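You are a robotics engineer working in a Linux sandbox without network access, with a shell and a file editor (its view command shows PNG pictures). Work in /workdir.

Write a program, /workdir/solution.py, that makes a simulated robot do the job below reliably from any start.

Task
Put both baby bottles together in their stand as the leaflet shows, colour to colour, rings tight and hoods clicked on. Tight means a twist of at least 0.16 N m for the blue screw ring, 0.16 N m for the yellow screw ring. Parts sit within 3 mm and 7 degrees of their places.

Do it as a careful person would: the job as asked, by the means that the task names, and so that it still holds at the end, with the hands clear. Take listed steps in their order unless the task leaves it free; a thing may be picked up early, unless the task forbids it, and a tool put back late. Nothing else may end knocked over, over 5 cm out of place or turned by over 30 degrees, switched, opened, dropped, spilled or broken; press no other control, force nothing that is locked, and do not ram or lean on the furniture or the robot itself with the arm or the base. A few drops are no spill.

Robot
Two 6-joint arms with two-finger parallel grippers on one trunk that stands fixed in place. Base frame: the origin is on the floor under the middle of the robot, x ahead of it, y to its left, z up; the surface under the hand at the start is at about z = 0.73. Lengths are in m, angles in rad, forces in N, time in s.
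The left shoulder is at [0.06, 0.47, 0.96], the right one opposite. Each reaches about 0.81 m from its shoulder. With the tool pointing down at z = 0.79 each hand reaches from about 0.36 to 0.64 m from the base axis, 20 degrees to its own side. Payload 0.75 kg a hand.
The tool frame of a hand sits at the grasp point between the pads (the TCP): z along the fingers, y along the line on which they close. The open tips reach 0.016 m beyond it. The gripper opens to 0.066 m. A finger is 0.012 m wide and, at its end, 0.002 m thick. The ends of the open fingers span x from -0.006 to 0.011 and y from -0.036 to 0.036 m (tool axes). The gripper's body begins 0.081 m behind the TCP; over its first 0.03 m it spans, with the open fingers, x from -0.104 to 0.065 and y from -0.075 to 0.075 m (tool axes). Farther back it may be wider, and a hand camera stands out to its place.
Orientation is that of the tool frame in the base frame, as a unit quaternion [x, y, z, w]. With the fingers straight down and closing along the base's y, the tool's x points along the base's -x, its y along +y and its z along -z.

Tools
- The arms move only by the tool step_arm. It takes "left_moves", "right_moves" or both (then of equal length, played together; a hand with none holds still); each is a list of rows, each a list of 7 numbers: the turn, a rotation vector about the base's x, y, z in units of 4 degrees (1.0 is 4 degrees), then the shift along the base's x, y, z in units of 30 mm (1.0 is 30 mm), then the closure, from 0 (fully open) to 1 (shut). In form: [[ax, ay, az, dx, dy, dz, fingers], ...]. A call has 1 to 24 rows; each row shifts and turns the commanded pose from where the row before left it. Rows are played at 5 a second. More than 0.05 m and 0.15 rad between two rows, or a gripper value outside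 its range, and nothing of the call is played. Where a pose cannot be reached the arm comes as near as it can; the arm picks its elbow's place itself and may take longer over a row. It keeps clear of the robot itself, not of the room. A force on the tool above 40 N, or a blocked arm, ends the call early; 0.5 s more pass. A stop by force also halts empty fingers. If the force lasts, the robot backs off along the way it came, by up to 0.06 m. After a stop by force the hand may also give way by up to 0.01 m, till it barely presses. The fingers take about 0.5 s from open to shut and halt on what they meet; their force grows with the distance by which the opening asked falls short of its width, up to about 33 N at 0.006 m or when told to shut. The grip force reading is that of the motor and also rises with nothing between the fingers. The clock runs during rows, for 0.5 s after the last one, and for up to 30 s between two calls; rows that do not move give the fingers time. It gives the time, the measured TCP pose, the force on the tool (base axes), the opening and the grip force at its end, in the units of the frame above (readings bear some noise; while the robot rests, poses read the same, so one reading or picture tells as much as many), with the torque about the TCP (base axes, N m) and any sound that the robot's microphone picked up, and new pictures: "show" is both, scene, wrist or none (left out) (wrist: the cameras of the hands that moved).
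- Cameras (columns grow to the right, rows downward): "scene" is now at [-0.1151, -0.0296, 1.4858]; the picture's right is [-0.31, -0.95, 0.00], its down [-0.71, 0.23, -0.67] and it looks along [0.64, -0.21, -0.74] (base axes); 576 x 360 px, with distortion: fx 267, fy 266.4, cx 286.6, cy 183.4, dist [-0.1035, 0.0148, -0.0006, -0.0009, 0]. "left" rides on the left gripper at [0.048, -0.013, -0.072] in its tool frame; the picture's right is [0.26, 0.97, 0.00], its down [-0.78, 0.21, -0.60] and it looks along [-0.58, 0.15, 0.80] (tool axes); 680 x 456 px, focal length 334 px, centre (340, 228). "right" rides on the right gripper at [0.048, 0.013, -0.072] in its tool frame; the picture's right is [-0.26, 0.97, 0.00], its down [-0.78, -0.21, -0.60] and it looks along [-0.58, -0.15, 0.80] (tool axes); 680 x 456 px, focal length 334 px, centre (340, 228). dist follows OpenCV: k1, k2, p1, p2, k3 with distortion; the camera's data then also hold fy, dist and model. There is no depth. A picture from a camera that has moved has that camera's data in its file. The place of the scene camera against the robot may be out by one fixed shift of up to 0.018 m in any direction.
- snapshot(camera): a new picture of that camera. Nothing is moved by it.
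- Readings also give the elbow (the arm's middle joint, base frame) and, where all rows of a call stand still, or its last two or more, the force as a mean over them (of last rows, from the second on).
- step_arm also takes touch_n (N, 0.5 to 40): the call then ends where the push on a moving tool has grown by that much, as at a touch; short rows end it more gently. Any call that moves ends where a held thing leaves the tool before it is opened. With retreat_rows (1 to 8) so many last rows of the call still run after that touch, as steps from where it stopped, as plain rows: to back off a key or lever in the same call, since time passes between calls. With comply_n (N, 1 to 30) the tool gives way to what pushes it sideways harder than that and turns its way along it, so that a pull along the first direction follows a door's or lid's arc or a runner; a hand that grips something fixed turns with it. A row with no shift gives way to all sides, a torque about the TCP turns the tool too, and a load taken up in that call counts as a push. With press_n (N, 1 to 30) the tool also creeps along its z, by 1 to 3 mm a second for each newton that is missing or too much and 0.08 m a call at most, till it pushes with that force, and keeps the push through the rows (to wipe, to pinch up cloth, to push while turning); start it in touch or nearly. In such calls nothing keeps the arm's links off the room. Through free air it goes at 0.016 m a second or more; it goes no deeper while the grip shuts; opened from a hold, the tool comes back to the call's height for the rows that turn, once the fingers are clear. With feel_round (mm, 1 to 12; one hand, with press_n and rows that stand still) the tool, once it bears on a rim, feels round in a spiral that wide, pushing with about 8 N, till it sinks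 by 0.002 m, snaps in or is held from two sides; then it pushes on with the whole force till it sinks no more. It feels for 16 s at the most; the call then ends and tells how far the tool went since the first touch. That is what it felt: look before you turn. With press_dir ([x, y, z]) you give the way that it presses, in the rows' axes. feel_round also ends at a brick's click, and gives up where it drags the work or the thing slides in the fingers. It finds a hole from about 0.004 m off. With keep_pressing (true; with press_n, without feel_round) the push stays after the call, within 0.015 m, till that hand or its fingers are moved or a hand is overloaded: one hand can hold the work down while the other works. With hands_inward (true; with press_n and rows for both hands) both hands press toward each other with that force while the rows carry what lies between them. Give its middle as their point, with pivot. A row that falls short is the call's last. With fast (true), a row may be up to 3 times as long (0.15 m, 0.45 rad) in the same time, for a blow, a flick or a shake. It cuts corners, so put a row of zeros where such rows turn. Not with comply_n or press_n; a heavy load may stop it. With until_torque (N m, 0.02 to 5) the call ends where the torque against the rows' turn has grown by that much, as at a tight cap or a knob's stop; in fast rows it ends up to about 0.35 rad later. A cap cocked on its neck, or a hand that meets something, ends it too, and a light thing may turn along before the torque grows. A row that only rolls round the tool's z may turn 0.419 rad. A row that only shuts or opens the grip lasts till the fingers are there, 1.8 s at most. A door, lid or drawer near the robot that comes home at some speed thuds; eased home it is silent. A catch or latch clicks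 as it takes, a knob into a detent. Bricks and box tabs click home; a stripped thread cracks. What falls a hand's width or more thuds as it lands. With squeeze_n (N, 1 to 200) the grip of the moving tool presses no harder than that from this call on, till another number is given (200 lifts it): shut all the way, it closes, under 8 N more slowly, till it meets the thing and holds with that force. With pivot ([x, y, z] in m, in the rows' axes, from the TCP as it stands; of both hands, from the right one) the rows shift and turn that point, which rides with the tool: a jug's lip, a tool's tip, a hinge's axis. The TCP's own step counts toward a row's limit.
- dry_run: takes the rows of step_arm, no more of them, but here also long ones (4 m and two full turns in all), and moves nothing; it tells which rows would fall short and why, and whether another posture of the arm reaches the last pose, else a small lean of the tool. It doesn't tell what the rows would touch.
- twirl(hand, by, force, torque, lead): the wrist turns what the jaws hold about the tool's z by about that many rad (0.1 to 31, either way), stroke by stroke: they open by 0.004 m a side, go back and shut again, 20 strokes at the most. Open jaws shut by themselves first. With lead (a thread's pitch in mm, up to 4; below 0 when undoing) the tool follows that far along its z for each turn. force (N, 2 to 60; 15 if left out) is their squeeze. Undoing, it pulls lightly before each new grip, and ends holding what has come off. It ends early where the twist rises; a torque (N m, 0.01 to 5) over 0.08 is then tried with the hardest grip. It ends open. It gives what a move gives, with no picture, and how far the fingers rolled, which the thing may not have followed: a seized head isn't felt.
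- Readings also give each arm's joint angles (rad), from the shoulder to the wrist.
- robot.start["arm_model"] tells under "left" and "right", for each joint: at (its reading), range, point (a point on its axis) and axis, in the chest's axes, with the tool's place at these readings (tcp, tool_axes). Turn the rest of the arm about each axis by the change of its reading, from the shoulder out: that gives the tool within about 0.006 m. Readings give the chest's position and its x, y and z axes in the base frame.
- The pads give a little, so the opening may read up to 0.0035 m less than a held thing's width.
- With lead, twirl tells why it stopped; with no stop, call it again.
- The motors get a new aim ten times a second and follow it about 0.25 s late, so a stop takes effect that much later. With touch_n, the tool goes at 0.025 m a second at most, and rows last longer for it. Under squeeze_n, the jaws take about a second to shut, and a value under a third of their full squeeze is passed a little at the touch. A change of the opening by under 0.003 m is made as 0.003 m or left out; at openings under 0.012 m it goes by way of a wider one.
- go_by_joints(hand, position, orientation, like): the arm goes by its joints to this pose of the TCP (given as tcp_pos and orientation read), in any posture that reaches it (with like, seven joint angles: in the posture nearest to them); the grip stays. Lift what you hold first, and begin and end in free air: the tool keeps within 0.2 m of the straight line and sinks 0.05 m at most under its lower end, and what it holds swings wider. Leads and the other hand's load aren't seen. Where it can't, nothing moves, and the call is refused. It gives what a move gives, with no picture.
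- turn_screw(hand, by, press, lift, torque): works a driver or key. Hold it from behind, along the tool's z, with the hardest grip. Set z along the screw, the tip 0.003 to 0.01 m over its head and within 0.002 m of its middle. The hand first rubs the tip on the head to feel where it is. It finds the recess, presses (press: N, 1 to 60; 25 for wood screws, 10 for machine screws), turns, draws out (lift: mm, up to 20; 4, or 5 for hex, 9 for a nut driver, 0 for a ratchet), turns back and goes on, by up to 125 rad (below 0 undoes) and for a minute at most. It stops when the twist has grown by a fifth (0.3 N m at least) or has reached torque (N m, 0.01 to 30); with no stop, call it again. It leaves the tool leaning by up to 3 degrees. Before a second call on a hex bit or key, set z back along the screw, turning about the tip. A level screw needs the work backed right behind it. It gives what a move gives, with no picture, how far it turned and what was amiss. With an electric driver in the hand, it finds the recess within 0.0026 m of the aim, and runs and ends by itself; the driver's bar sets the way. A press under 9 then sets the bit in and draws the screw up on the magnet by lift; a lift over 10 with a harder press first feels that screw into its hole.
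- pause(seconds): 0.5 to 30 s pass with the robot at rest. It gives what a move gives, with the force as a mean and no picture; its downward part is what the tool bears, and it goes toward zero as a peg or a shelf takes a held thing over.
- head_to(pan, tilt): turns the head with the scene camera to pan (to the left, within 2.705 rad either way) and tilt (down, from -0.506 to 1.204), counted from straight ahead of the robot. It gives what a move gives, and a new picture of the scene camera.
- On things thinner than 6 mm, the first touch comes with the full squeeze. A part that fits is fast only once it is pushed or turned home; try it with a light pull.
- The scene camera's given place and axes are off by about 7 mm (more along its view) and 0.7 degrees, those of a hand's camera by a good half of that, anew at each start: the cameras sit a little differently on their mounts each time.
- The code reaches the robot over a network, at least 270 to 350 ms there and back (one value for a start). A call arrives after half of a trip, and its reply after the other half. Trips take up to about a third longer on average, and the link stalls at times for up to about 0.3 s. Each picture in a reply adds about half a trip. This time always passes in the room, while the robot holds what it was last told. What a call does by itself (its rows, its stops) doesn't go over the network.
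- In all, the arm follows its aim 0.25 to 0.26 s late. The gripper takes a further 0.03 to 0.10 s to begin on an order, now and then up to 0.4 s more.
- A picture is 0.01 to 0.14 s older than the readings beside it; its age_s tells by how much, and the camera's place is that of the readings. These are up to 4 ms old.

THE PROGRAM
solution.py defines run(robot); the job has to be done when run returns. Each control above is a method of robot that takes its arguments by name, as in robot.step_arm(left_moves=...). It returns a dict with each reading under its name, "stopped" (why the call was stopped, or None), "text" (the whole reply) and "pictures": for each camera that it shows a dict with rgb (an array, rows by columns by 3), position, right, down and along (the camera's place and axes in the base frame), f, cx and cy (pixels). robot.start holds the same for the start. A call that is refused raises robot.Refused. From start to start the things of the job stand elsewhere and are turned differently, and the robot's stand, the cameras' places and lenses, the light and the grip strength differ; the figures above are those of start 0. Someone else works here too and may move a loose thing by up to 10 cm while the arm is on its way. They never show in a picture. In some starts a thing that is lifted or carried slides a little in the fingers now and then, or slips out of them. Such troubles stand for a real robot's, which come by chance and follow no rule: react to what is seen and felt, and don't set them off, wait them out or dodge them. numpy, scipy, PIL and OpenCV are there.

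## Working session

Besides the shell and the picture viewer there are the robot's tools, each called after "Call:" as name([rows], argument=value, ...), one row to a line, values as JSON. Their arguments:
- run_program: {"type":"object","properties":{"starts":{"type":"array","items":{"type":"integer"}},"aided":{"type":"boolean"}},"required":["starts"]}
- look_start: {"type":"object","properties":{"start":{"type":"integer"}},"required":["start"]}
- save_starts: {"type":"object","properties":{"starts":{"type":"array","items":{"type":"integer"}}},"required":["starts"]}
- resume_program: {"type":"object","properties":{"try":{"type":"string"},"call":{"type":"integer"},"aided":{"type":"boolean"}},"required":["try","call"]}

Start 0 reads:
t: 0.0
left_tcp_pos: [0.2845, -0.0382, 0.9479]
left_orientation: [0.003, 1.0, 0.011, -0.005]
left_ft_force: [-0.9, 1.3, -0.5]
left_ft_torque: [-0.03, 0.03, 0.01]
left_gripper_width: 0.066
left_finger_force: 0.1
left_joint angles: [1.155, 0.836, 0.0, 0.634, 0.0, 1.698, 1.148]
left_elbow: [0.166, 0.2302, 1.1171]
right_tcp_pos: [0.3053, -0.3425, 1.0193]
right_orientation: [-0.001, 1.0, -0.004, -0.008]
right_ft_force: [0.2, -0.2, 0.8]
right_ft_torque: [0.01, 0.01, 0.01]
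right_gripper_width: 0.066
right_finger_force: 0.1
right_joint angles: [0.478, -0.25, 0.0, 1.976, 0.0, 1.435, 0.476]
right_elbow: [0.0459, -0.4779, 1.265]
chest position: [-0.0001, 0.0001, 0.9601]
chest axes: [[1.0, 0.0, 0.0], [0.0, 1.0, 0.0], [0.0, 0.0, 1.0]]
head pan, tilt: [-0.311, 0.834]
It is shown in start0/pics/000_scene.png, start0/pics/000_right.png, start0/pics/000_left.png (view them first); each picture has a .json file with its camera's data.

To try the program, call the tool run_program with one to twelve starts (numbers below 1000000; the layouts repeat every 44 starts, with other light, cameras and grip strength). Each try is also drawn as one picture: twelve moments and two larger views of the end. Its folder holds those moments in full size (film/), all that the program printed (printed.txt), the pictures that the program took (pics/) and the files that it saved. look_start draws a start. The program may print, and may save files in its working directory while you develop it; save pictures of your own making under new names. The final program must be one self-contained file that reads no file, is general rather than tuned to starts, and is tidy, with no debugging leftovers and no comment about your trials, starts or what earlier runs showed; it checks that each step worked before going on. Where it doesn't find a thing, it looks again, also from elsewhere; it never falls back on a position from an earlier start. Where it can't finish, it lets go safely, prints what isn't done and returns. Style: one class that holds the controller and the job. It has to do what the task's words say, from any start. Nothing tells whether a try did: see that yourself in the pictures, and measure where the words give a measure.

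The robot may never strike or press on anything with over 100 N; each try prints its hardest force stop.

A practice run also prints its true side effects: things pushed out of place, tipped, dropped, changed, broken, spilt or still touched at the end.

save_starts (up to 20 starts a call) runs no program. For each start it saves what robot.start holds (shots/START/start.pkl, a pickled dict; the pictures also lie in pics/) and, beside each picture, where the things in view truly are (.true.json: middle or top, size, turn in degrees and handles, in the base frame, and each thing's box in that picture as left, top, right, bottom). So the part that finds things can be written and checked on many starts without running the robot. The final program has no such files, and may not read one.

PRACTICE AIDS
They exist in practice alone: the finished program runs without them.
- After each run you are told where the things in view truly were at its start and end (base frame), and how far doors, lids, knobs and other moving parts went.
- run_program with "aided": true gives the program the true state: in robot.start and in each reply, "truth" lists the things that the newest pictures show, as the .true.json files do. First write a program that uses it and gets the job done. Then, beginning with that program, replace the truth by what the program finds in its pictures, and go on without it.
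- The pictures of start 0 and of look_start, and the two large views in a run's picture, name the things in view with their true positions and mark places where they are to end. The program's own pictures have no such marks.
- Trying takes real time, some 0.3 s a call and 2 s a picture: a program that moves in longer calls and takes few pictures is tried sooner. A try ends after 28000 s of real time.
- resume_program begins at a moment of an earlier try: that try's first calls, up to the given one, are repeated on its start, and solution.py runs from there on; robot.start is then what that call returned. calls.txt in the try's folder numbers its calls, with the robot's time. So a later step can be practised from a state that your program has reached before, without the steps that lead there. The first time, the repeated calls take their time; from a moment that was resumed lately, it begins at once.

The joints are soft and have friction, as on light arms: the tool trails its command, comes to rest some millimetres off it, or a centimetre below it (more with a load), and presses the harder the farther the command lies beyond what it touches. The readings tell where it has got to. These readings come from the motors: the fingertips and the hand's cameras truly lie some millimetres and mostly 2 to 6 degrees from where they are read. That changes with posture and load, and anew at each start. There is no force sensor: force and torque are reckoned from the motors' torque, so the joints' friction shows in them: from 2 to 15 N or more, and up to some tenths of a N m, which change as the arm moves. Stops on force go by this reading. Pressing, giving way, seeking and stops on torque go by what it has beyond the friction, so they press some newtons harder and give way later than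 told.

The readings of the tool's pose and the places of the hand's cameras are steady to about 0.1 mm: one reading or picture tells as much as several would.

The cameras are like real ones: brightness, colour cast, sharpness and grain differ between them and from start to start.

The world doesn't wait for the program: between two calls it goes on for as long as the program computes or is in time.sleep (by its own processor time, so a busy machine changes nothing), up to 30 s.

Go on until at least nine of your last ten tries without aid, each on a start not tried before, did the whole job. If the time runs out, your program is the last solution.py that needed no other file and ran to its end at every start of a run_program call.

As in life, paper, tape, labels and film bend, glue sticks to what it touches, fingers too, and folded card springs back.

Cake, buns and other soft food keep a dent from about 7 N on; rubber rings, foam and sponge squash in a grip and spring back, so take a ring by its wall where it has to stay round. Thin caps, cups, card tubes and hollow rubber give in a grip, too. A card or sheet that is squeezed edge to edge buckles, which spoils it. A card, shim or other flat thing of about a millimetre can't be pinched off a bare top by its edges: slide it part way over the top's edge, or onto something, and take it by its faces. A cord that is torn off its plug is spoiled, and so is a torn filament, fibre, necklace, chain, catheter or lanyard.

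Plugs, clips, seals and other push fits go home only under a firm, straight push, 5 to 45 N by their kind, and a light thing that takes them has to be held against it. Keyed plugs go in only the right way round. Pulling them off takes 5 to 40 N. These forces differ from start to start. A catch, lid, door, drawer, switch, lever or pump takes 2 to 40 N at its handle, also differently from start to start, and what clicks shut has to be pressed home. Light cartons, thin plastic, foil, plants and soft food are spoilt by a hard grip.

```bash
cd /workdir; ls -laR . | head -50; cat start0/pics/*.json; nproc; free -g; python3 -c "import cv2, numpy, scipy; print(cv2.__version__, numpy.__version__, scipy.__version__)"
```

```text
.:
total 16
drwxr-xr-x  4 agent agent 4096 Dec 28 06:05 .
drwxr-xr-x 22 root  root  4096 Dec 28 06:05 ..
drwxr-xr-x  2 agent agent 4096 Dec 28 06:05 pics
drwxr-xr-x  3 agent agent 4096 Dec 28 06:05 start0

./pics:
total 8
drwxr-xr-x 2 agent agent 4096 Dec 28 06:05 .
drwxr-xr-x 4 agent agent 4096 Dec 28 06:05 ..

./start0:
total 12
drwxr-xr-x 3 agent agent 4096 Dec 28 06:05 .
drwxr-xr-x 4 agent agent 4096 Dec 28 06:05 ..
drwxr-xr-x 2 agent agent 4096 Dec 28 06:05 pics

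./start0/pics:
total 1116
drwxr-xr-x 2 agent agent   4096 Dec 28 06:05 .
drwxr-xr-x 3 agent agent   4096 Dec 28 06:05 ..
-rw-r--r-- 1 agent agent    199 Jan  1  1970 000_left.json
-rw-r--r-- 1 agent agent 368298 Jan  1  1970 000_left.png
-rw-r--r-- 1 agent agent    199 Jan  1  1970 000_right.json
-rw-r--r-- 1 agent agent 436584 Jan  1  1970 000_right.png
-rw-r--r-- 1 agent agent    281 Jan  1  1970 000_scene.json
-rw-r--r-- 1 agent agent 311713 Jan  1  1970 000_scene.png
{"position": [0.2363, -0.0537, 1.0212], "right": [-0.2493, 0.9681, 0.0273], "down": [0.7837, 0.1851, 0.5929], "along": [0.5689, 0.1692, -0.8048], "f": 333.9, "cx": 340.0, "cy": 228.0, "age_s": 0.093}{"position": [0.2582, -0.3297, 1.0924], "right": [0.2553, 0.9668, -0.0109], "down": [0.786, -0.201, 0.5848], "along": [0.5632, -0.1578, -0.8111], "f": 333.9, "cx": 340.0, "cy": 228.0, "age_s": 0.095}{"position": [-0.1151, -0.0296, 1.4858], "right": [-0.3065, -0.9519, 0.0], "down": [-0.7052, 0.2271, -0.6717], "along": [0.6393, -0.2059, -0.7409], "f": 267.0, "cx": 286.6, "cy": 183.4, "fy": 266.4, "dist": [-0.1035, 0.0148, -0.0006, -0.0009, 0], "model": "radial", "age_s": 0.101}2
               total        used        free      shared  buff/cache   available
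Mem:               3           0           3           0           0           3
Swap:              0           0           0
4.12.0 2.3.5 1.16.1
```

View /workdir/start0/pics/000_scene.png

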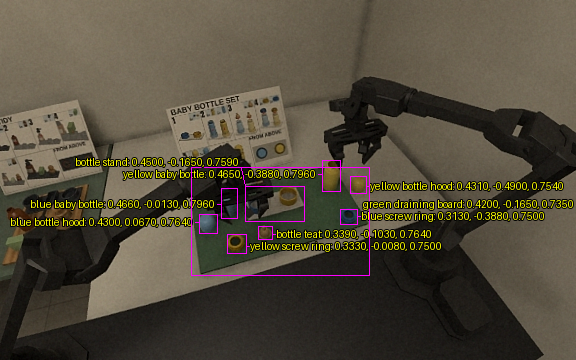

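View /workdir/start0/pics/000_right.png

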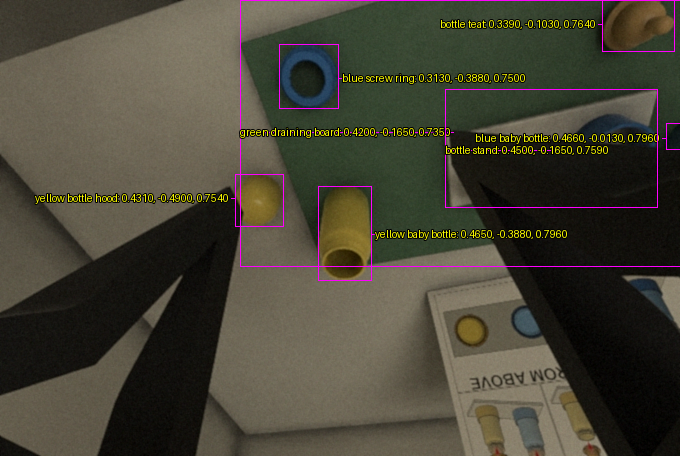

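View /workdir/start0/pics/000_left.png

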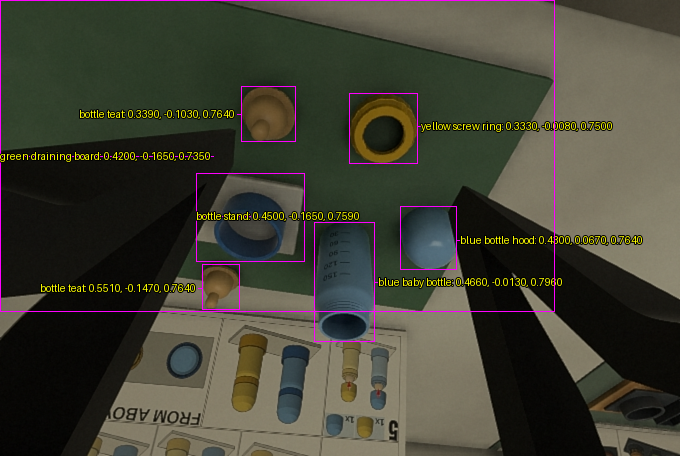

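Call:
save_starts(starts=[0,1,2,3,4,5,6,7,8,9,10,11,12,13,14,15,16,17,18,19])

```text
shots/0: start.pkl, pics/000_scene.true.json, pics/000_right.true.json, pics/000_left.true.json
shots/1: start.pkl, pics/000_scene.true.json, pics/000_right.true.json, pics/000_left.true.json
shots/2: start.pkl, pics/000_scene.true.json, pics/000_right.true.json, pics/000_left.true.json
shots/3: start.pkl, pics/000_scene.true.json, pics/000_right.true.json, pics/000_left.true.json
shots/4: start.pkl, pics/000_scene.true.json, pics/000_right.true.json, pics/000_left.true.json
shots/5: start.pkl, pics/000_scene.true.json, pics/000_right.true.json, pics/000_left.true.json
shots/6: start.pkl, pics/000_scene.true.json, pics/000_right.true.json, pics/000_left.true.json
shots/7: start.pkl, pics/000_scene.true.json, pics/000_right.true.json, pics/000_left.true.json
shots/8: start.pkl, pics/000_scene.true.json, pics/000_right.true.json, pics/000_left.true.json
shots/9: start.pkl, pics/000_scene.true.json, pics/000_right.true.json, pics/000_left.true.json
shots/10: start.pkl, pics/000_scene.true.json, pics/000_right.true.json, pics/000_left.true.json
shots/11: start.pkl, pics/000_scene.true.json, pics/000_right.true.json, pics/000_left.true.json
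shots/12: start.pkl, pics/000_scene.true.json, pics/000_right.true.json, pics/000_left.true.json
shots/13: start.pkl, pics/000_scene.true.json, pics/000_right.true.json, pics/000_left.true.json
shots/14: start.pkl, pics/000_scene.true.json, pics/000_right.true.json, pics/000_left.true.json
shots/15: start.pkl, pics/000_scene.true.json, pics/000_right.true.json, pics/000_left.true.json
shots/16: start.pkl, pics/000_scene.true.json, pics/000_right.true.json, pics/000_left.true.json
shots/17: start.pkl, pics/000_scene.true.json, pics/000_right.true.json, pics/000_left.true.json
shots/18: start.pkl, pics/000_scene.true.json, pics/000_right.true.json, pics/000_left.true.json
shots/19: start.pkl, pics/000_scene.true.json, pics/000_right.true.json, pics/000_left.true.json
```

Call:
look_start(start=1)

```text
t: 0.0
left_tcp_pos: [0.3399, 0.0969, 0.9951]
left_orientation: [0.002, 1.0, 0.01, -0.007]
left_ft_force: [0.7, -0.4, 0.7]
left_ft_torque: [-0.04, 0.03, -0.02]
left_gripper_width: 0.066
left_finger_force: 0.1
left_joint angles: [0.927, 0.4, 0.0, 1.232, 0.0, 1.534, 0.923]
left_elbow: [0.1629, 0.333, 1.2131]
right_tcp_pos: [0.3579, -0.2153, 0.9833]
right_orientation: [-0.003, 1.0, -0.007, -0.008]
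right_ft_force: [-1.7, 0.3, 0.2]
right_ft_torque: [0.01, -0.01, 0.02]
right_gripper_width: 0.066
right_finger_force: 0.1
right_joint angles: [0.707, 0.148, 0.0, 1.641, 0.0, 1.374, 0.703]
right_elbow: [0.1391, -0.4031, 1.248]
chest position: [0.0, 0.0, 0.96]
chest axes: [[1.0, 0.0004, 0.0], [-0.0004, 1.0, 0.0], [0.0, 0.0, 1.0]]
head pan, tilt: [0.136, 1.103]
pictures: runs/002_start1/pics/000_scene.png, runs/002_start1/pics/000_right.png, runs/002_start1/pics/000_left.png
```

```bash
cd /workdir; ls -R shots/0 runs; cat shots/0/pics/000_scene.true.json; echo; python3 -c "
import pickle
d=pickle.load(open('shots/0/start.pkl','rb'))
for k,v in d.items():
    if k=='pictures':
        for c,p in v.items():
            print(c,{kk:(vv if kk!='rgb' else vv.shape) for kk,vv in p.items()})
    else: print(k,repr(v))
"
```

```text
runs:
002_start1

runs/002_start1:
pics

runs/002_start1/pics:
000_left.json
000_left.png
000_right.json
000_right.png
000_scene.json
000_scene.png

shots/0:
pics
start.pkl

shots/0/pics:
000_left.json
000_left.png
000_left.true.json
000_right.json
000_right.png
000_right.true.json
000_scene.json
000_scene.png
000_scene.true.json
{"time_s": 0.0, "things": [{"name": "blue baby bottle", "centre": [0.466, -0.013, 0.796], "size": [0.054, 0.054, 0.112], "yaw": -61.0, "tilt": 0, "foot_top_z": [0.74, 0.852], "box": [221, 188, 237, 218]}, {"name": "bottle teat", "centre": [0.339, -0.103, 0.764], "size": [0.043, 0.043, 0.049], "yaw": 94.0, "tilt": 0, "foot_top_z": [0.74, 0.789], "box": [258, 226, 272, 239]}, {"name": "yellow baby bottle", "centre": [0.465, -0.388, 0.796], "size": [0.054, 0.054, 0.112], "yaw": 48.0, "tilt": 0, "foot_top_z": [0.74, 0.852], "box": [322, 160, 340, 191]}, {"name": "bottle teat", "centre": [0.551, -0.147, 0.764], "size": [0.043, 0.043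, 0.049], "yaw": -139.0, "tilt": 0, "foot_top_z": [0.74, 0.789]}, {"name": "blue screw ring", "centre": [0.313, -0.388, 0.75], "size": [0.054, 0.054, 0.021], "yaw": 42.0, "tilt": 0, "foot_top_z": [0.74, 0.761], "box": [340, 209, 357, 224]}, {"name": "blue bottle hood", "centre": [0.43, 0.067, 0.764], "size": [0.053, 0.053, 0.048], "yaw": 90.0, "tilt": 0, "foot_top_z": [0.74, 0.787], "box": [199, 214, 217, 233]}, {"name": "yellow screw ring", "centre": [0.333, -0.008, 0.75], "size": [0.054, 0.054, 0.021], "yaw": 71.0, "tilt": 0, "foot_top_z": [0.74, 0.761], "box": [227, 234, 246, 253]}, {"name": "yellow bottle hood", "centre": [0.431, -0.49, 0.754], "size": [0.053, 0.053, 0.048], "yaw": 66.0, "tilt": 0, "foot_top_z": [0.73, 0.777], "box": [350, 176, 366, 193]}, {"name": "green draining board", "centre": [0.42, -0.165, 0.735], "size": [0.56, 0.3, 0.01], "yaw": -90.0, "tilt": 0, "foot_top_z": [0.73, 0.74], "box": [191, 167, 369, 275]}, {"name": "bottle stand", "centre": [0.45, -0.165, 0.759], "size": [0.2, 0.09, 0.038], "yaw": -90.0, "tilt": 0, "foot_top_z": [0.74, 0.778], "box": [245, 186, 304, 221]}]}
stopped None
text 't: 0.0\nleft_tcp_pos: [0.2845, -0.0382, 0.9479]\nleft_orientation: [0.003, 1.0, 0.011, -0.005]\nleft_ft_force: [-0.9, 1.3, -0.5]\nleft_ft_torque: [-0.03, 0.03, 0.01]\nleft_gripper_width: 0.066\nleft_finger_force: 0.1\nleft_joint angles: [1.155, 0.836, 0.0, 0.634, 0.0, 1.698, 1.148]\nleft_elbow: [0.166, 0.2302, 1.1171]\nright_tcp_pos: [0.3053, -0.3425, 1.0193]\nright_orientation: [-0.001, 1.0, -0.004, -0.008]\nright_ft_force: [0.2, -0.2, 0.8]\nright_ft_torque: [0.01, 0.01, 0.01]\nright_gripper_width: 0.066\nright_finger_force: 0.1\nright_joint angles: [0.478, -0.25, 0.0, 1.976, 0.0, 1.435, 0.476]\nright_elbow: [0.0459, -0.4779, 1.265]\nchest position: [-0.0001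, 0.0001, 0.9601]\nchest axes: [[1.0, 0.0, 0.0], [0.0, 1.0, 0.0], [0.0, 0.0, 1.0]]\nhead pan, tilt: [-0.311, 0.834]'
t 0.0
left_tcp_pos [0.2845, -0.0382, 0.9479]
left_orientation [0.003, 1.0, 0.011, -0.005]
left_ft_force [-0.9, 1.3, -0.5]
left_ft_torque [-0.03, 0.03, 0.01]
left_gripper_width 0.066
left_finger_force 0.1
left_joint angles [1.155, 0.836, 0.0, 0.634, 0.0, 1.698, 1.148]
left_elbow [0.166, 0.2302, 1.1171]
right_tcp_pos [0.3053, -0.3425, 1.0193]
right_orientation [-0.001, 1.0, -0.004, -0.008]
right_ft_force [0.2, -0.2, 0.8]
right_ft_torque [0.01, 0.01, 0.01]
right_gripper_width 0.066
right_finger_force 0.1
right_joint angles [0.478, -0.25, 0.0, 1.976, 0.0, 1.435, 0.476]
right_elbow [0.0459, -0.4779, 1.265]
chest position [-0.0001, 0.0001, 0.9601]
chest axes [[1.0, 0.0, 0.0], [0.0, 1.0, 0.0], [0.0, 0.0, 1.0]]
head pan, tilt [-0.311, 0.834]
scene {'position': array([-0.1151, -0.0296,  1.4858]), 'right': array([-0.3065, -0.9519,  0.    ]), 'down': array([-0.7052,  0.2271, -0.6717]), 'along': array([ 0.6393, -0.2059, -0.7409]), 'f': 267.0, 'cx': 286.6, 'cy': 183.4, 'fy': 266.4, 'dist': array([-0.1035,  0.0148, -0.0006, -0.0009,  0.    ]), 'model': 'radial', 'age_s': 0.101, 'rgb': (360, 576, 3)}
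right {'position': array([ 0.2582, -0.3297,  1.0924]), 'right': array([ 0.2553,  0.9668, -0.0109]), 'down': array([ 0.786 , -0.201 ,  0.5848]), 'along': array([ 0.5632, -0.1578, -0.8111]), 'f': 333.9, 'cx': 340.0, 'cy': 228.0, 'age_s': 0.095, 'rgb': (456, 680, 3)}
left {'position': array([ 0.2363, -0.0537,  1.0212]), 'right': array([-0.2493,  0.9681,  0.0273]), 'down': array([0.7837, 0.1851, 0.5929]), 'along': array([ 0.5689,  0.1692, -0.8048]), 'f': 333.9, 'cx': 340.0, 'cy': 228.0, 'age_s': 0.093, 'rgb': (456, 680, 3)}
arm_model {'left': {'at': [1.15454, 0.83531, 0.0, 0.63321, 0.00052, 1.6989, 1.14755], 'range': [[-3.05433, 3.05433], [-1.81514, 1.22173], [0.0, 0.0], [0.03491, 3.10669], [-3.05433, 3.05433], [-1.8326, 2.19911], [-3.05433, 3.05433]], 'point': [[0.06, 0.47, -0.0481], [0.06, 0.47, 0.0], [0.06, 0.47, 0.0], [0.1661, 0.23, 0.1571], [0.2465, 0.048, 0.1775], [0.2867, -0.043, 0.1877], [0.2856, -0.0405, 0.083]], 'axis': [[0.0, 0.0, -1.0], [0.9146, 0.4043, 0.0], [0.0, 0.0, 0.0], [0.9146, 0.4043, 0.0], [-0.4022, 0.9099, -0.102], [0.9147, 0.4042, -0.0005], [0.011, -0.0236, 0.9997]], 'slides': [False, False, False, False, False, False, False], 'tcp': [0.2846, -0.0383, -0.012], 'tool_axes': [[-0.9999, 0.0062, 0.0103], [0.0064, 0.9997, 0.0235], [-0.0102, 0.0236, -0.9997]]}, 'right': {'at': [0.47892, -0.24941, 0.0, 1.97519, 0.00052, 1.43449, 0.47682], 'range': [[-3.05433, 3.05433], [-1.81514, 1.22173], [0.0, 0.0], [0.03491, 3.10669], [-3.05433, 3.05433], [-1.8326, 2.19911], [-3.05433, 3.05433]], 'point': [[0.06, -0.47, -0.048], [0.06, -0.47, 0.0], [0.06, -0.47, 0.0], [0.0455, -0.4775, 0.3054], [0.2209, -0.3865, 0.2745], [0.3086, -0.3409, 0.2591], [0.3068, -0.3418, 0.1544]], 'axis': [[0.0, 0.0, 1.0], [-0.4608, 0.8875, 0.0], [0.0, 0.0, 0.0], [-0.4608, 0.8875, 0.0], [0.8768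, 0.4553, -0.1545], [-0.4608, 0.8875, 0.0005], [-0.0168, -0.0082, -0.9998]], 'slides': [False, False, False, False, False, False, False], 'tcp': [0.3053, -0.3426, 0.0594], 'tool_axes': [[-0.9999, -0.0012, 0.016], [-0.0014, 1.0, -0.0082], [-0.016, -0.0082, -0.9998]]}}
```

View /workdir/runs/002_start1/pics/000_scene.png

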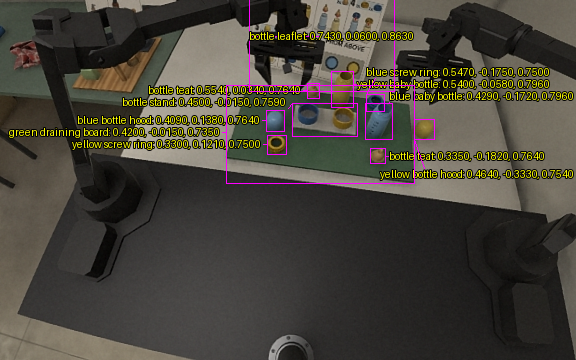

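Call:
save_starts(starts=[20,21,22,23,24,25,26,27,28,29,30,31,32,33,34,35,36,37,38,39])

```text
shots/20: start.pkl, pics/000_scene.true.json, pics/000_right.true.json, pics/000_left.true.json
shots/21: start.pkl, pics/000_scene.true.json, pics/000_right.true.json, pics/000_left.true.json
shots/22: start.pkl, pics/000_scene.true.json, pics/000_right.true.json, pics/000_left.true.json
shots/23: start.pkl, pics/000_scene.true.json, pics/000_right.true.json, pics/000_left.true.json
shots/24: start.pkl, pics/000_scene.true.json, pics/000_right.true.json, pics/000_left.true.json
shots/25: start.pkl, pics/000_scene.true.json, pics/000_right.true.json, pics/000_left.true.json
shots/26: start.pkl, pics/000_scene.true.json, pics/000_right.true.json, pics/000_left.true.json
shots/27: start.pkl, pics/000_scene.true.json, pics/000_right.true.json, pics/000_left.true.json
shots/28: start.pkl, pics/000_scene.true.json, pics/000_right.true.json, pics/000_left.true.json
shots/29: start.pkl, pics/000_scene.true.json, pics/000_right.true.json, pics/000_left.true.json
shots/30: start.pkl, pics/000_scene.true.json, pics/000_right.true.json, pics/000_left.true.json
shots/31: start.pkl, pics/000_scene.true.json, pics/000_right.true.json, pics/000_left.true.json
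shots/32: start.pkl, pics/000_scene.true.json, pics/000_right.true.json, pics/000_left.true.json
shots/33: start.pkl, pics/000_scene.true.json, pics/000_right.true.json, pics/000_left.true.json
shots/34: start.pkl, pics/000_scene.true.json, pics/000_right.true.json, pics/000_left.true.json
shots/35: start.pkl, pics/000_scene.true.json, pics/000_right.true.json, pics/000_left.true.json
shots/36: start.pkl, pics/000_scene.true.json, pics/000_right.true.json, pics/000_left.true.json
shots/37: start.pkl, pics/000_scene.true.json, pics/000_right.true.json, pics/000_left.true.json
shots/38: start.pkl, pics/000_scene.true.json, pics/000_right.true.json, pics/000_left.true.json
shots/39: start.pkl, pics/000_scene.true.json, pics/000_right.true.json, pics/000_left.true.json
```

Call:
save_starts(starts=[40,41,42,43,44,45,46,47,48,49,50,51,52,53,54,55,56,57,58,59])

```text
shots/40: start.pkl, pics/000_scene.true.json, pics/000_right.true.json, pics/000_left.true.json
shots/41: start.pkl, pics/000_scene.true.json, pics/000_right.true.json, pics/000_left.true.json
shots/42: start.pkl, pics/000_scene.true.json, pics/000_right.true.json, pics/000_left.true.json
shots/43: start.pkl, pics/000_scene.true.json, pics/000_right.true.json, pics/000_left.true.json
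shots/44: start.pkl, pics/000_scene.true.json, pics/000_right.true.json, pics/000_left.true.json
shots/45: start.pkl, pics/000_scene.true.json, pics/000_right.true.json, pics/000_left.true.json
shots/46: start.pkl, pics/000_scene.true.json, pics/000_right.true.json, pics/000_left.true.json
shots/47: start.pkl, pics/000_scene.true.json, pics/000_right.true.json, pics/000_left.true.json
shots/48: start.pkl, pics/000_scene.true.json, pics/000_right.true.json, pics/000_left.true.json
shots/49: start.pkl, pics/000_scene.true.json, pics/000_right.true.json, pics/000_left.true.json
shots/50: start.pkl, pics/000_scene.true.json, pics/000_right.true.json, pics/000_left.true.json
shots/51: start.pkl, pics/000_scene.true.json, pics/000_right.true.json, pics/000_left.true.json
shots/52: start.pkl, pics/000_scene.true.json, pics/000_right.true.json, pics/000_left.true.json
shots/53: start.pkl, pics/000_scene.true.json, pics/000_right.true.json, pics/000_left.true.json
shots/54: start.pkl, pics/000_scene.true.json, pics/000_right.true.json, pics/000_left.true.json
shots/55: start.pkl, pics/000_scene.true.json, pics/000_right.true.json, pics/000_left.true.json
shots/56: start.pkl, pics/000_scene.true.json, pics/000_right.true.json, pics/000_left.true.json
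shots/57: start.pkl, pics/000_scene.true.json, pics/000_right.true.json, pics/000_left.true.json
shots/58: start.pkl, pics/000_scene.true.json, pics/000_right.true.json, pics/000_left.true.json
shots/59: start.pkl, pics/000_scene.true.json, pics/000_right.true.json, pics/000_left.true.json
```

```bash
cd /workdir; mkdir -p tmp; python3 -c "
import cv2, numpy as np
ims=[cv2.imread(f'shots/{i}/pics/000_scene.png') for i in range(12)]
rows=[np.hstack(ims[i:i+3]) for i in range(0,12,3)]
cv2.imwrite('tmp/a.png',np.vstack(rows))
im=cv2.imread('shots/0/pics/000_left.png')
cv2.imwrite('tmp/b.png',cv2.resize(im[::-1,::-1],None,fx=2,fy=2,interpolation=cv2.INTER_CUBIC))
"
```

```text
(no output)
```

View /workdir/tmp/a.png

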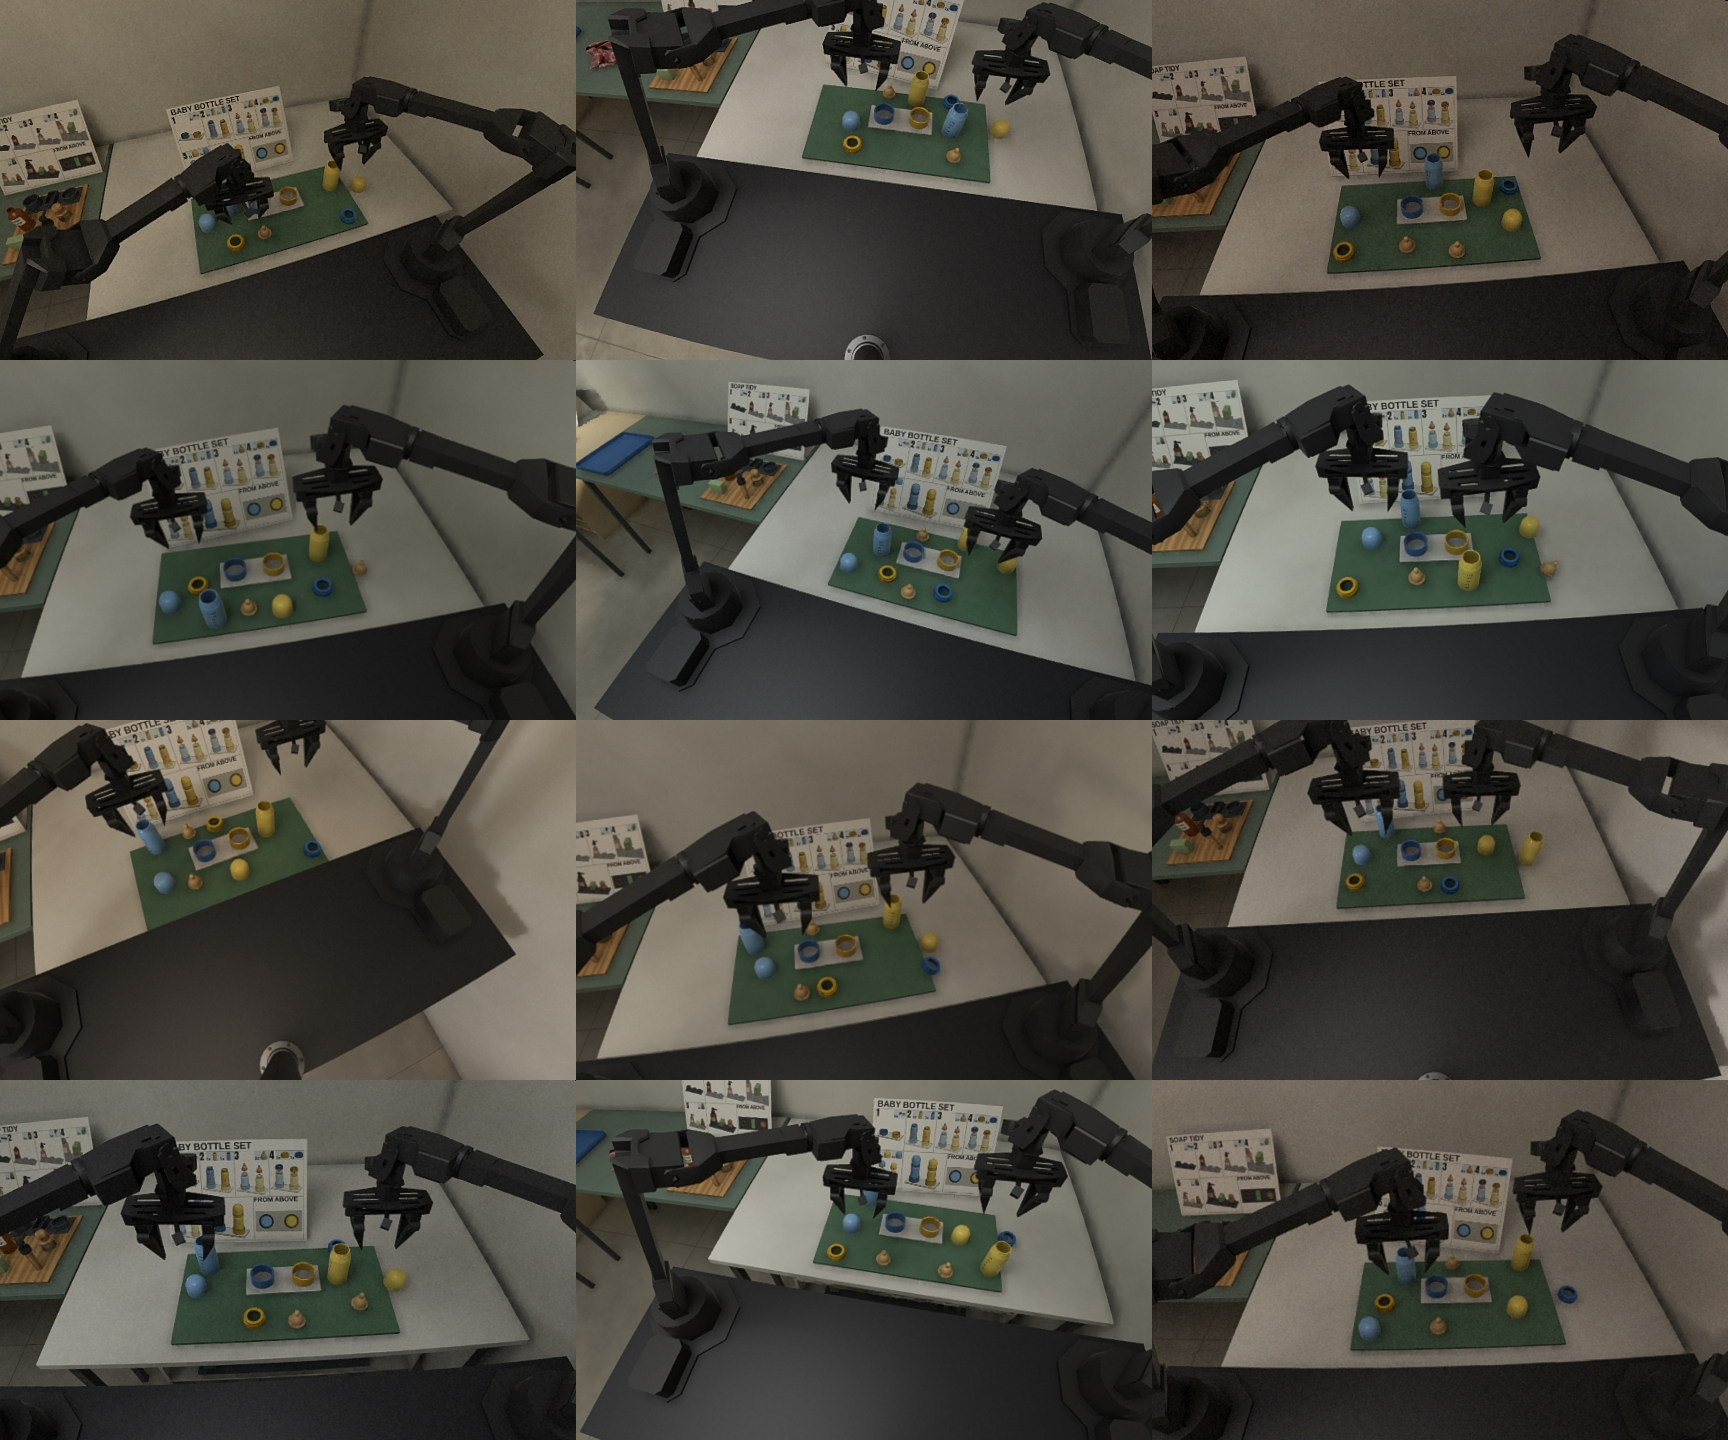

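View /workdir/tmp/b.png

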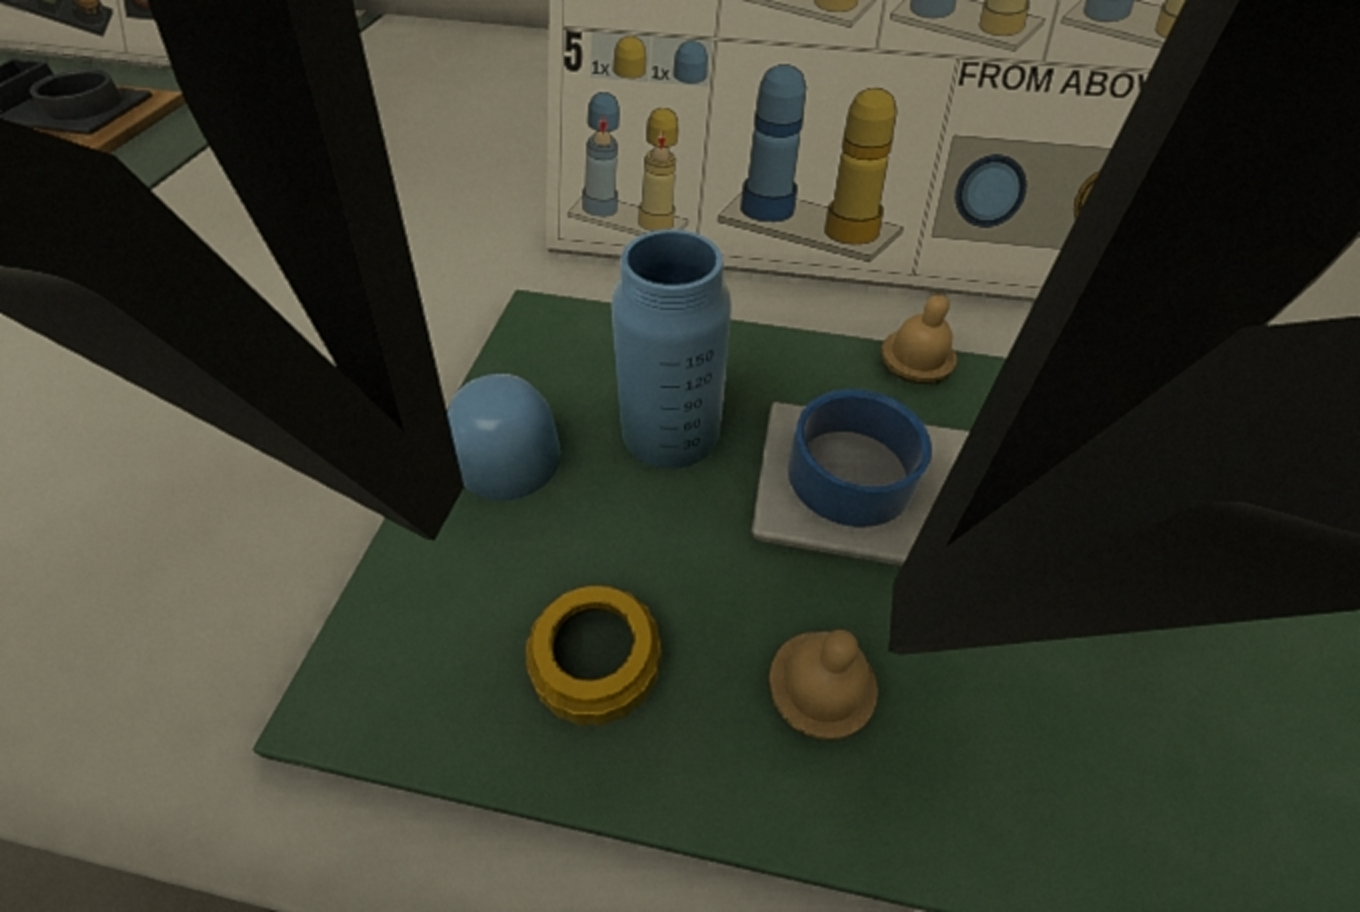

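```bash
cd /workdir; cat > tmp/lay.py <<'E'
import json, glob, pickle, numpy as np
def truth(i):
    out={}
    for c in ['scene','left','right']:
        for t in json.load(open(f'shots/{i}/pics/000_{c}.true.json'))['things']:
            key=(t['name'],tuple(t['centre']))
            out[key]=t
    return list(out.values())
if __name__=='__main__':
  for i in range(48):
    ts=truth(i)
    d=pickle.load(open(f'shots/{i}/start.pkl','rb'))
    s=''
    for t in sorted(ts,key=lambda t:t['name']):
        n=''.join(w[0] for w in t['name'].split())
        s+=f"{n}({t['centre'][0]:.2f},{t['centre'][1]:.2f}"+(f",z{t['foot_top_z'][0]}" if n in('gdb',) else '')+(f",{t['yaw']:.0f}" if n in ('bs','bl') else '')+(' T%d'%t['tilt'] if t['tilt'] and n!='bl' else '')+") "
    print(i,s)
E
python3 tmp/lay.py
```

```text
0 bbb(0.47,-0.01) bbh(0.43,0.07) bsr(0.31,-0.39) bs(0.45,-0.17,-90) bt(0.34,-0.10) bt(0.55,-0.15) gdb(0.42,-0.17,z0.73) ybb(0.47,-0.39) ybh(0.43,-0.49) ysr(0.33,-0.01) 
1 bbb(0.43,-0.17) bbh(0.41,0.14) bsr(0.55,-0.17) bl(0.74,0.06,-101) bs(0.45,-0.01,-90) bt(0.34,-0.18) bt(0.55,0.03) gdb(0.42,-0.01,z0.73) ybb(0.54,-0.06) ybh(0.46,-0.33) ysr(0.33,0.12) 
2 bbb(0.55,-0.03) bbh(0.43,0.22) bsr(0.52,-0.26) bl(0.71,0.10,-91) bs(0.45,-0.01,-90) bt(0.31,-0.07) bt(0.33,0.06) gdb(0.42,-0.01,z0.73) ybb(0.48,-0.17) ybh(0.39,-0.24) ysr(0.32,0.22) 
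3 bbb(0.31,0.10) bbh(0.37,0.22) bsr(0.36,-0.19) bl(0.71,0.06,-82) bs(0.45,-0.01,-90) bt(0.41,-0.32) bt(0.33,0.01) gdb(0.42,-0.01,z0.73) ybb(0.48,-0.21) ybh(0.31,-0.07) ysr(0.42,0.15) 
4 bbb(0.44,0.14) bbh(0.35,0.22) bsr(0.34,-0.07) bl(0.72,0.03,-88) bs(0.45,-0.01,-90) bt(0.54,0.02) bt(0.31,0.03) gdb(0.42,-0.01,z0.73) ybb(0.55,-0.12) ybh(0.50,-0.26) ysr(0.35,0.10) 
5 bbb(0.55,0.05) bbh(0.48,0.16) bsr(0.40,-0.21) bs(0.45,-0.01,-90) bt(0.36,-0.31 T23) bt(0.35,0.04) gdb(0.42,-0.01,z0.73) ybb(0.34,-0.09) ybh(0.50,-0.28) ysr(0.33,0.21) 
6 bbb(0.49,0.12) bbh(0.34,0.13) bsr(0.28,-0.31) bl(0.69,-0.03,-92) bs(0.40,-0.07,-90) bt(0.31,0.05) bt(0.50,0.02) gdb(0.37,-0.07,z0.73) ybb(0.41,-0.21) ybh(0.30,-0.09) ysr(0.50,-0.07) 
7 bbb(0.51,0.20) bbh(0.42,0.17) bsr(0.35,-0.30 T17) bs(0.45,-0.01,-90) bt(0.55,0.02) bt(0.32,0.07) gdb(0.42,-0.01,z0.73) ybb(0.53,-0.23) ybh(0.43,-0.33) ysr(0.33,-0.00) 
8 bbb(0.55,0.12) bbh(0.45,0.20) bsr(0.32,-0.07) bs(0.45,-0.01,-90) bt(0.56,-0.06) bt(0.33,0.00) gdb(0.42,-0.01,z0.73) ybb(0.42,-0.33) ybh(0.46,-0.20) ysr(0.35,0.21) 
9 bbb(0.56,0.19) bbh(0.48,0.22) bsr(0.61,-0.18) bs(0.50,-0.01,-90) bt(0.36,-0.04) bt(0.41,-0.21) gdb(0.47,-0.01,z0.73) ybb(0.50,-0.16) ybh(0.47,-0.32 T12) ysr(0.38,0.06) 
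10 bbb(0.61,0.14) bbh(0.47,0.18) bsr(0.52,-0.33) bs(0.50,-0.01,-90) bt(0.35,-0.13) bt(0.36,0.06) gdb(0.47,-0.01,z0.73) ybb(0.39,-0.26) ybh(0.49,-0.17) ysr(0.36,0.20) 
11 bbb(0.50,0.08) bbh(0.32,0.17) bsr(0.43,-0.40) bs(0.45,-0.07,-90) bt(0.33,-0.01) bt(0.55,-0.06) gdb(0.42,-0.07,z0.73) ybb(0.55,-0.27) ybh(0.38,-0.23) ysr(0.40,0.14) 
12 bbb(0.35,-0.09) bbh(0.53,0.01) bsr(0.31,-0.38) bl(0.72,-0.18,-93) bs(0.45,-0.17,-90) bt(0.55,-0.41) bt(0.41,-0.41) gdb(0.42,-0.17,z0.73) ybb(0.56,-0.34) ybh(0.55,-0.21) ysr(0.33,0.07) 
13 bbb(0.50,0.10) bbh(0.38,0.17) bsr(0.31,-0.27) bs(0.40,-0.07,-90) bt(0.30,-0.07) bt(0.49,-0.09) gdb(0.37,-0.07,z0.73) ybb(0.46,-0.26) ybh(0.39,-0.34) ysr(0.27,-0.17) 
14 bbb(0.48,0.16) bbh(0.39,0.23) bsr(0.32,-0.26) bl(0.73,-0.07,-88) bs(0.45,-0.01,-90) bt(0.56,0.08) bt(0.54,-0.07) gdb(0.42,-0.01,z0.73) ybb(0.56,-0.17) ybh(0.32,-0.07) ysr(0.30,0.13) 
15 bbb(0.50,-0.02) bbh(0.38,0.12) bsr(0.30,-0.30) bl(0.68,-0.12,-83) bs(0.40,-0.12,-90) bt(0.50,-0.14) bt(0.30,-0.12) gdb(0.37,-0.12,z0.73) ybb(0.41,-0.35) ybh(0.29,-0.38) ysr(0.29,0.05) 
16 bbb(0.56,0.20) bbh(0.56,0.09) bsr(0.36,-0.17) bs(0.45,-0.01,-90) bt(0.31,0.20) bt(0.56,-0.02) gdb(0.42,-0.01,z0.73) ybb(0.33,0.05) ybh(0.54,-0.22) ysr(0.40,0.14) 
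17 bbb(0.37,0.17) bbh(0.39,0.06) bsr(0.37,-0.22) bs(0.50,-0.07,-90) bt(0.49,0.09) bt(0.36,-0.04) gdb(0.47,-0.07,z0.73) ybb(0.60,-0.28) ybh(0.61,-0.10) ysr(0.57,0.16) 
18 bbb(0.54,0.14) bbh(0.42,0.22) bsr(0.36,-0.17) bs(0.45,-0.01,-90) bt(0.36,-0.10) bt(0.43,0.14) gdb(0.42,-0.01,z0.73) ybb(0.32,-0.26) ybh(0.46,-0.23) ysr(0.35,0.15) 
19 bbb(0.34,0.02) bbh(0.55,0.14) bsr(0.42,-0.26) bl(0.72,-0.02,-85) bs(0.45,-0.01,-90) bt(0.55,-0.15) bt(0.56,0.05) gdb(0.42,-0.01,z0.73) ybb(0.33,-0.24) ybh(0.53,-0.23) ysr(0.33,0.11) 
20 bbb(0.51,0.03) bbh(0.47,0.17) bsr(0.44,-0.32) bl(0.70,-0.05,-91) bs(0.40,-0.07,-90) bt(0.29,-0.07) bt(0.30,0.12) gdb(0.37,-0.07,z0.73) ybb(0.50,-0.20) ybh(0.34,-0.37 T12) ysr(0.50,-0.06) 
21 bbb(0.56,0.21) bbh(0.55,0.08) bsr(0.46,-0.32) bs(0.45,-0.01,-90) bt(0.36,-0.07) bt(0.43,-0.17) gdb(0.42,-0.01,z0.73) ybb(0.55,-0.10) ybh(0.36,-0.32 T13) ysr(0.44,0.18) 
22 bbb(0.46,0.14) bbh(0.36,0.17) bsr(0.31,-0.09) bs(0.45,-0.01,-90) bt(0.43,-0.17) bt(0.54,0.10) gdb(0.42,-0.01,z0.73) ybb(0.31,-0.23) ybh(0.56,-0.07) ysr(0.32,0.03) 
23 bbb(0.38,0.04) bbh(0.48,0.05) bsr(0.50,-0.14) bl(0.68,-0.03,-93) bs(0.40,-0.12,-90) bt(0.31,0.01) bt(0.28,0.09) gdb(0.37,-0.12,z0.73) ybb(0.50,-0.26) ybh(0.32,-0.34) ysr(0.50,-0.06) 
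24 bbb(0.35,0.10) bbh(0.48,0.07) bsr(0.40,-0.28) bs(0.45,-0.12,-90) bt(0.30,-0.33) bt(0.55,-0.19) gdb(0.42,-0.12,z0.73) ybb(0.56,-0.36) ybh(0.47,-0.42) ysr(0.35,-0.06) 
25 bbb(0.52,0.17) bbh(0.43,0.22) bsr(0.41,-0.28) bs(0.45,-0.01,-90) bt(0.55,-0.04) bt(0.32,-0.24) gdb(0.42,-0.01,z0.73) ybb(0.33,0.05) ybh(0.49,-0.25) ysr(0.34,0.20) 
26 bbb(0.54,0.12) bbh(0.40,0.22) bsr(0.32,-0.16) bl(0.70,-0.04,-91) bs(0.45,-0.01,-90) bt(0.55,-0.16) bt(0.38,0.13) gdb(0.42,-0.01,z0.73) ybb(0.43,-0.27) ybh(0.33,-0.27) ysr(0.46,-0.16) 
27 bbb(0.54,-0.10) bbh(0.49,0.22) bsr(0.50,-0.31 T16) bl(0.72,-0.04,-92) bs(0.45,-0.01,-90) bt(0.33,0.15) bt(0.34,0.00) gdb(0.42,-0.01,z0.73) ybb(0.55,0.04) ybh(0.31,-0.15) ysr(0.48,-0.18) 
28 bbb(0.57,-0.08) bbh(0.33,-0.07) bsr(0.35,-0.18) bs(0.45,-0.07,-90) bt(0.35,-0.29) bt(0.54,0.03) gdb(0.42,-0.07,z0.73) ybb(0.53,-0.26) ybh(0.50,-0.36 T17) ysr(0.32,0.16) 
29 bbb(0.54,0.06) bbh(0.39,0.22) bsr(0.35,-0.05) bs(0.45,-0.01,-90) bt(0.55,-0.08) bt(0.32,-0.25) gdb(0.42,-0.01,z0.73) ybb(0.52,-0.23) ybh(0.33,-0.14) ysr(0.31,0.18) 
30 bbb(0.39,0.09) bbh(0.38,0.17) bsr(0.30,-0.16) bl(0.69,-0.13,-100) bs(0.40,-0.07,-90) bt(0.45,-0.22) bt(0.28,-0.32) gdb(0.37,-0.07,z0.73) ybb(0.51,-0.02) ybh(0.42,-0.34) ysr(0.48,0.16) 
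31 bbb(0.56,0.15) bbh(0.55,0.07) bsr(0.39,-0.32 T11) bl(0.72,0.00,-87) bs(0.45,-0.01,-90) bt(0.35,0.10) bt(0.32,-0.24) gdb(0.42,-0.01,z0.73) ybb(0.51,-0.27) ybh(0.45,-0.18) ysr(0.55,-0.10) 
32 bbb(0.52,0.18) bbh(0.37,0.21) bsr(0.51,-0.21) bl(0.71,-0.13,-93) bs(0.45,-0.01,-90) bt(0.35,0.02) bt(0.36,0.09) gdb(0.42,-0.01,z0.73) ybb(0.31,-0.27) ybh(0.41,-0.19) ysr(0.54,-0.01) 
33 bbb(0.51,0.17) bbh(0.39,0.21) bsr(0.40,-0.34) bs(0.45,-0.01,-90) bt(0.32,-0.01) bt(0.47,-0.17) gdb(0.42,-0.01,z0.73) ybb(0.57,-0.12) ybh(0.39,-0.19) ysr(0.32,0.10) 
34 bbb(0.56,0.03) bbh(0.55,-0.08) bsr(0.44,-0.31) bl(0.72,-0.25,-91) bs(0.45,-0.17,-90) bt(0.32,-0.14) bt(0.45,-0.03) gdb(0.42,-0.17,z0.73) ybb(0.56,-0.23) ybh(0.49,-0.44) ysr(0.32,0.05) 
35 bbb(0.55,0.14) bbh(0.43,0.14) bsr(0.56,-0.14) bs(0.45,-0.01,-90) bt(0.36,-0.08) bt(0.35,-0.20) gdb(0.42,-0.01,z0.73) ybb(0.34,-0.28) ybh(0.46,-0.26) ysr(0.35,0.12) 
36 bbb(0.47,0.11) bbh(0.33,0.16) bsr(0.41,-0.33) bs(0.45,-0.07,-90) bt(0.37,-0.07) bt(0.34,0.01) gdb(0.42,-0.07,z0.73) ybb(0.55,-0.14) ybh(0.53,-0.30) ysr(0.55,0.02) 
37 bbb(0.47,0.17) bbh(0.36,0.21) bsr(0.31,-0.12) bl(0.74,-0.04,-89) bs(0.45,-0.01,-90) bt(0.54,-0.27) bt(0.57,0.00) gdb(0.42,-0.01,z0.73) ybb(0.48,-0.17) ybh(0.32,-0.04) ysr(0.34,0.09) 
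38 bbb(0.57,0.17) bbh(0.37,0.15) bsr(0.36,-0.12) bs(0.50,-0.07,-90) bt(0.60,-0.07) bt(0.41,-0.36 T27) gdb(0.47,-0.07,z0.73) ybb(0.53,-0.24) ybh(0.53,-0.36 T17) ysr(0.45,0.09) 
39 bbb(0.55,0.17) bbh(0.56,-0.08) bsr(0.35,-0.25) bs(0.45,-0.01,-90) bt(0.32,-0.01) bt(0.32,0.07) gdb(0.42,-0.01,z0.73) ybb(0.45,-0.33) ybh(0.44,-0.21) ysr(0.31,0.19) 
40 bbb(0.55,0.14) bbh(0.31,0.22) bsr(0.32,-0.18) bl(0.73,0.09,-89) bs(0.45,-0.01,-90) bt(0.34,0.06) bt(0.40,0.14) gdb(0.42,-0.01,z0.73) ybb(0.41,-0.24) ybh(0.34,-0.06) ysr(0.31,0.14) 
41 bbb(0.55,-0.07) bbh(0.38,0.11) bsr(0.32,-0.30) bl(0.74,-0.19,-83) bs(0.45,-0.12,-90) bt(0.36,-0.20) bt(0.61,-0.15 T111) gdb(0.42,-0.12,z0.73) ybb(0.53,-0.29) ybh(0.42,-0.30) ysr(0.33,0.01) 
42 bbb(0.49,0.19) bbh(0.38,0.22) bsr(0.33,-0.21) bl(0.69,0.06,-95) bs(0.40,-0.01,-90) bt(0.28,-0.02) bt(0.51,0.01) gdb(0.37,-0.01,z0.73) ybb(0.41,-0.21) ybh(0.43,-0.31 T18) ysr(0.30,0.17) 
43 bbb(0.32,0.10) bbh(0.43,0.22) bsr(0.55,-0.07) bl(0.74,-0.04,-78) bs(0.45,-0.01,-90) bt(0.43,-0.18) bt(0.35,0.18) gdb(0.42,-0.01,z0.73) ybb(0.52,-0.21) ybh(0.37,-0.28) ysr(0.33,-0.16) 
44 bbb(0.47,-0.01) bbh(0.43,0.07) bsr(0.31,-0.39) bs(0.45,-0.17,-90) bt(0.34,-0.10) bt(0.55,-0.15) gdb(0.42,-0.17,z0.73) ybb(0.47,-0.39) ybh(0.43,-0.49) ysr(0.33,-0.01) 
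45 bbb(0.43,-0.17) bbh(0.41,0.14) bsr(0.55,-0.17) bl(0.74,0.06,-101) bs(0.45,-0.01,-90) bt(0.34,-0.18) bt(0.55,0.03) gdb(0.42,-0.01,z0.73) ybb(0.54,-0.06) ybh(0.46,-0.33) ysr(0.33,0.12) 
46 bbb(0.55,-0.03) bbh(0.43,0.22) bsr(0.52,-0.26) bl(0.71,0.10,-91) bs(0.45,-0.01,-90) bt(0.31,-0.07) bt(0.33,0.06) gdb(0.42,-0.01,z0.73) ybb(0.48,-0.17) ybh(0.39,-0.24) ysr(0.32,0.22) 
47 bbb(0.31,0.10) bbh(0.37,0.22) bsr(0.36,-0.19) bl(0.71,0.06,-82) bs(0.45,-0.01,-90) bt(0.41,-0.32) bt(0.33,0.01) gdb(0.42,-0.01,z0.73) ybb(0.48,-0.21) ybh(0.31,-0.07) ysr(0.42,0.15) 
```

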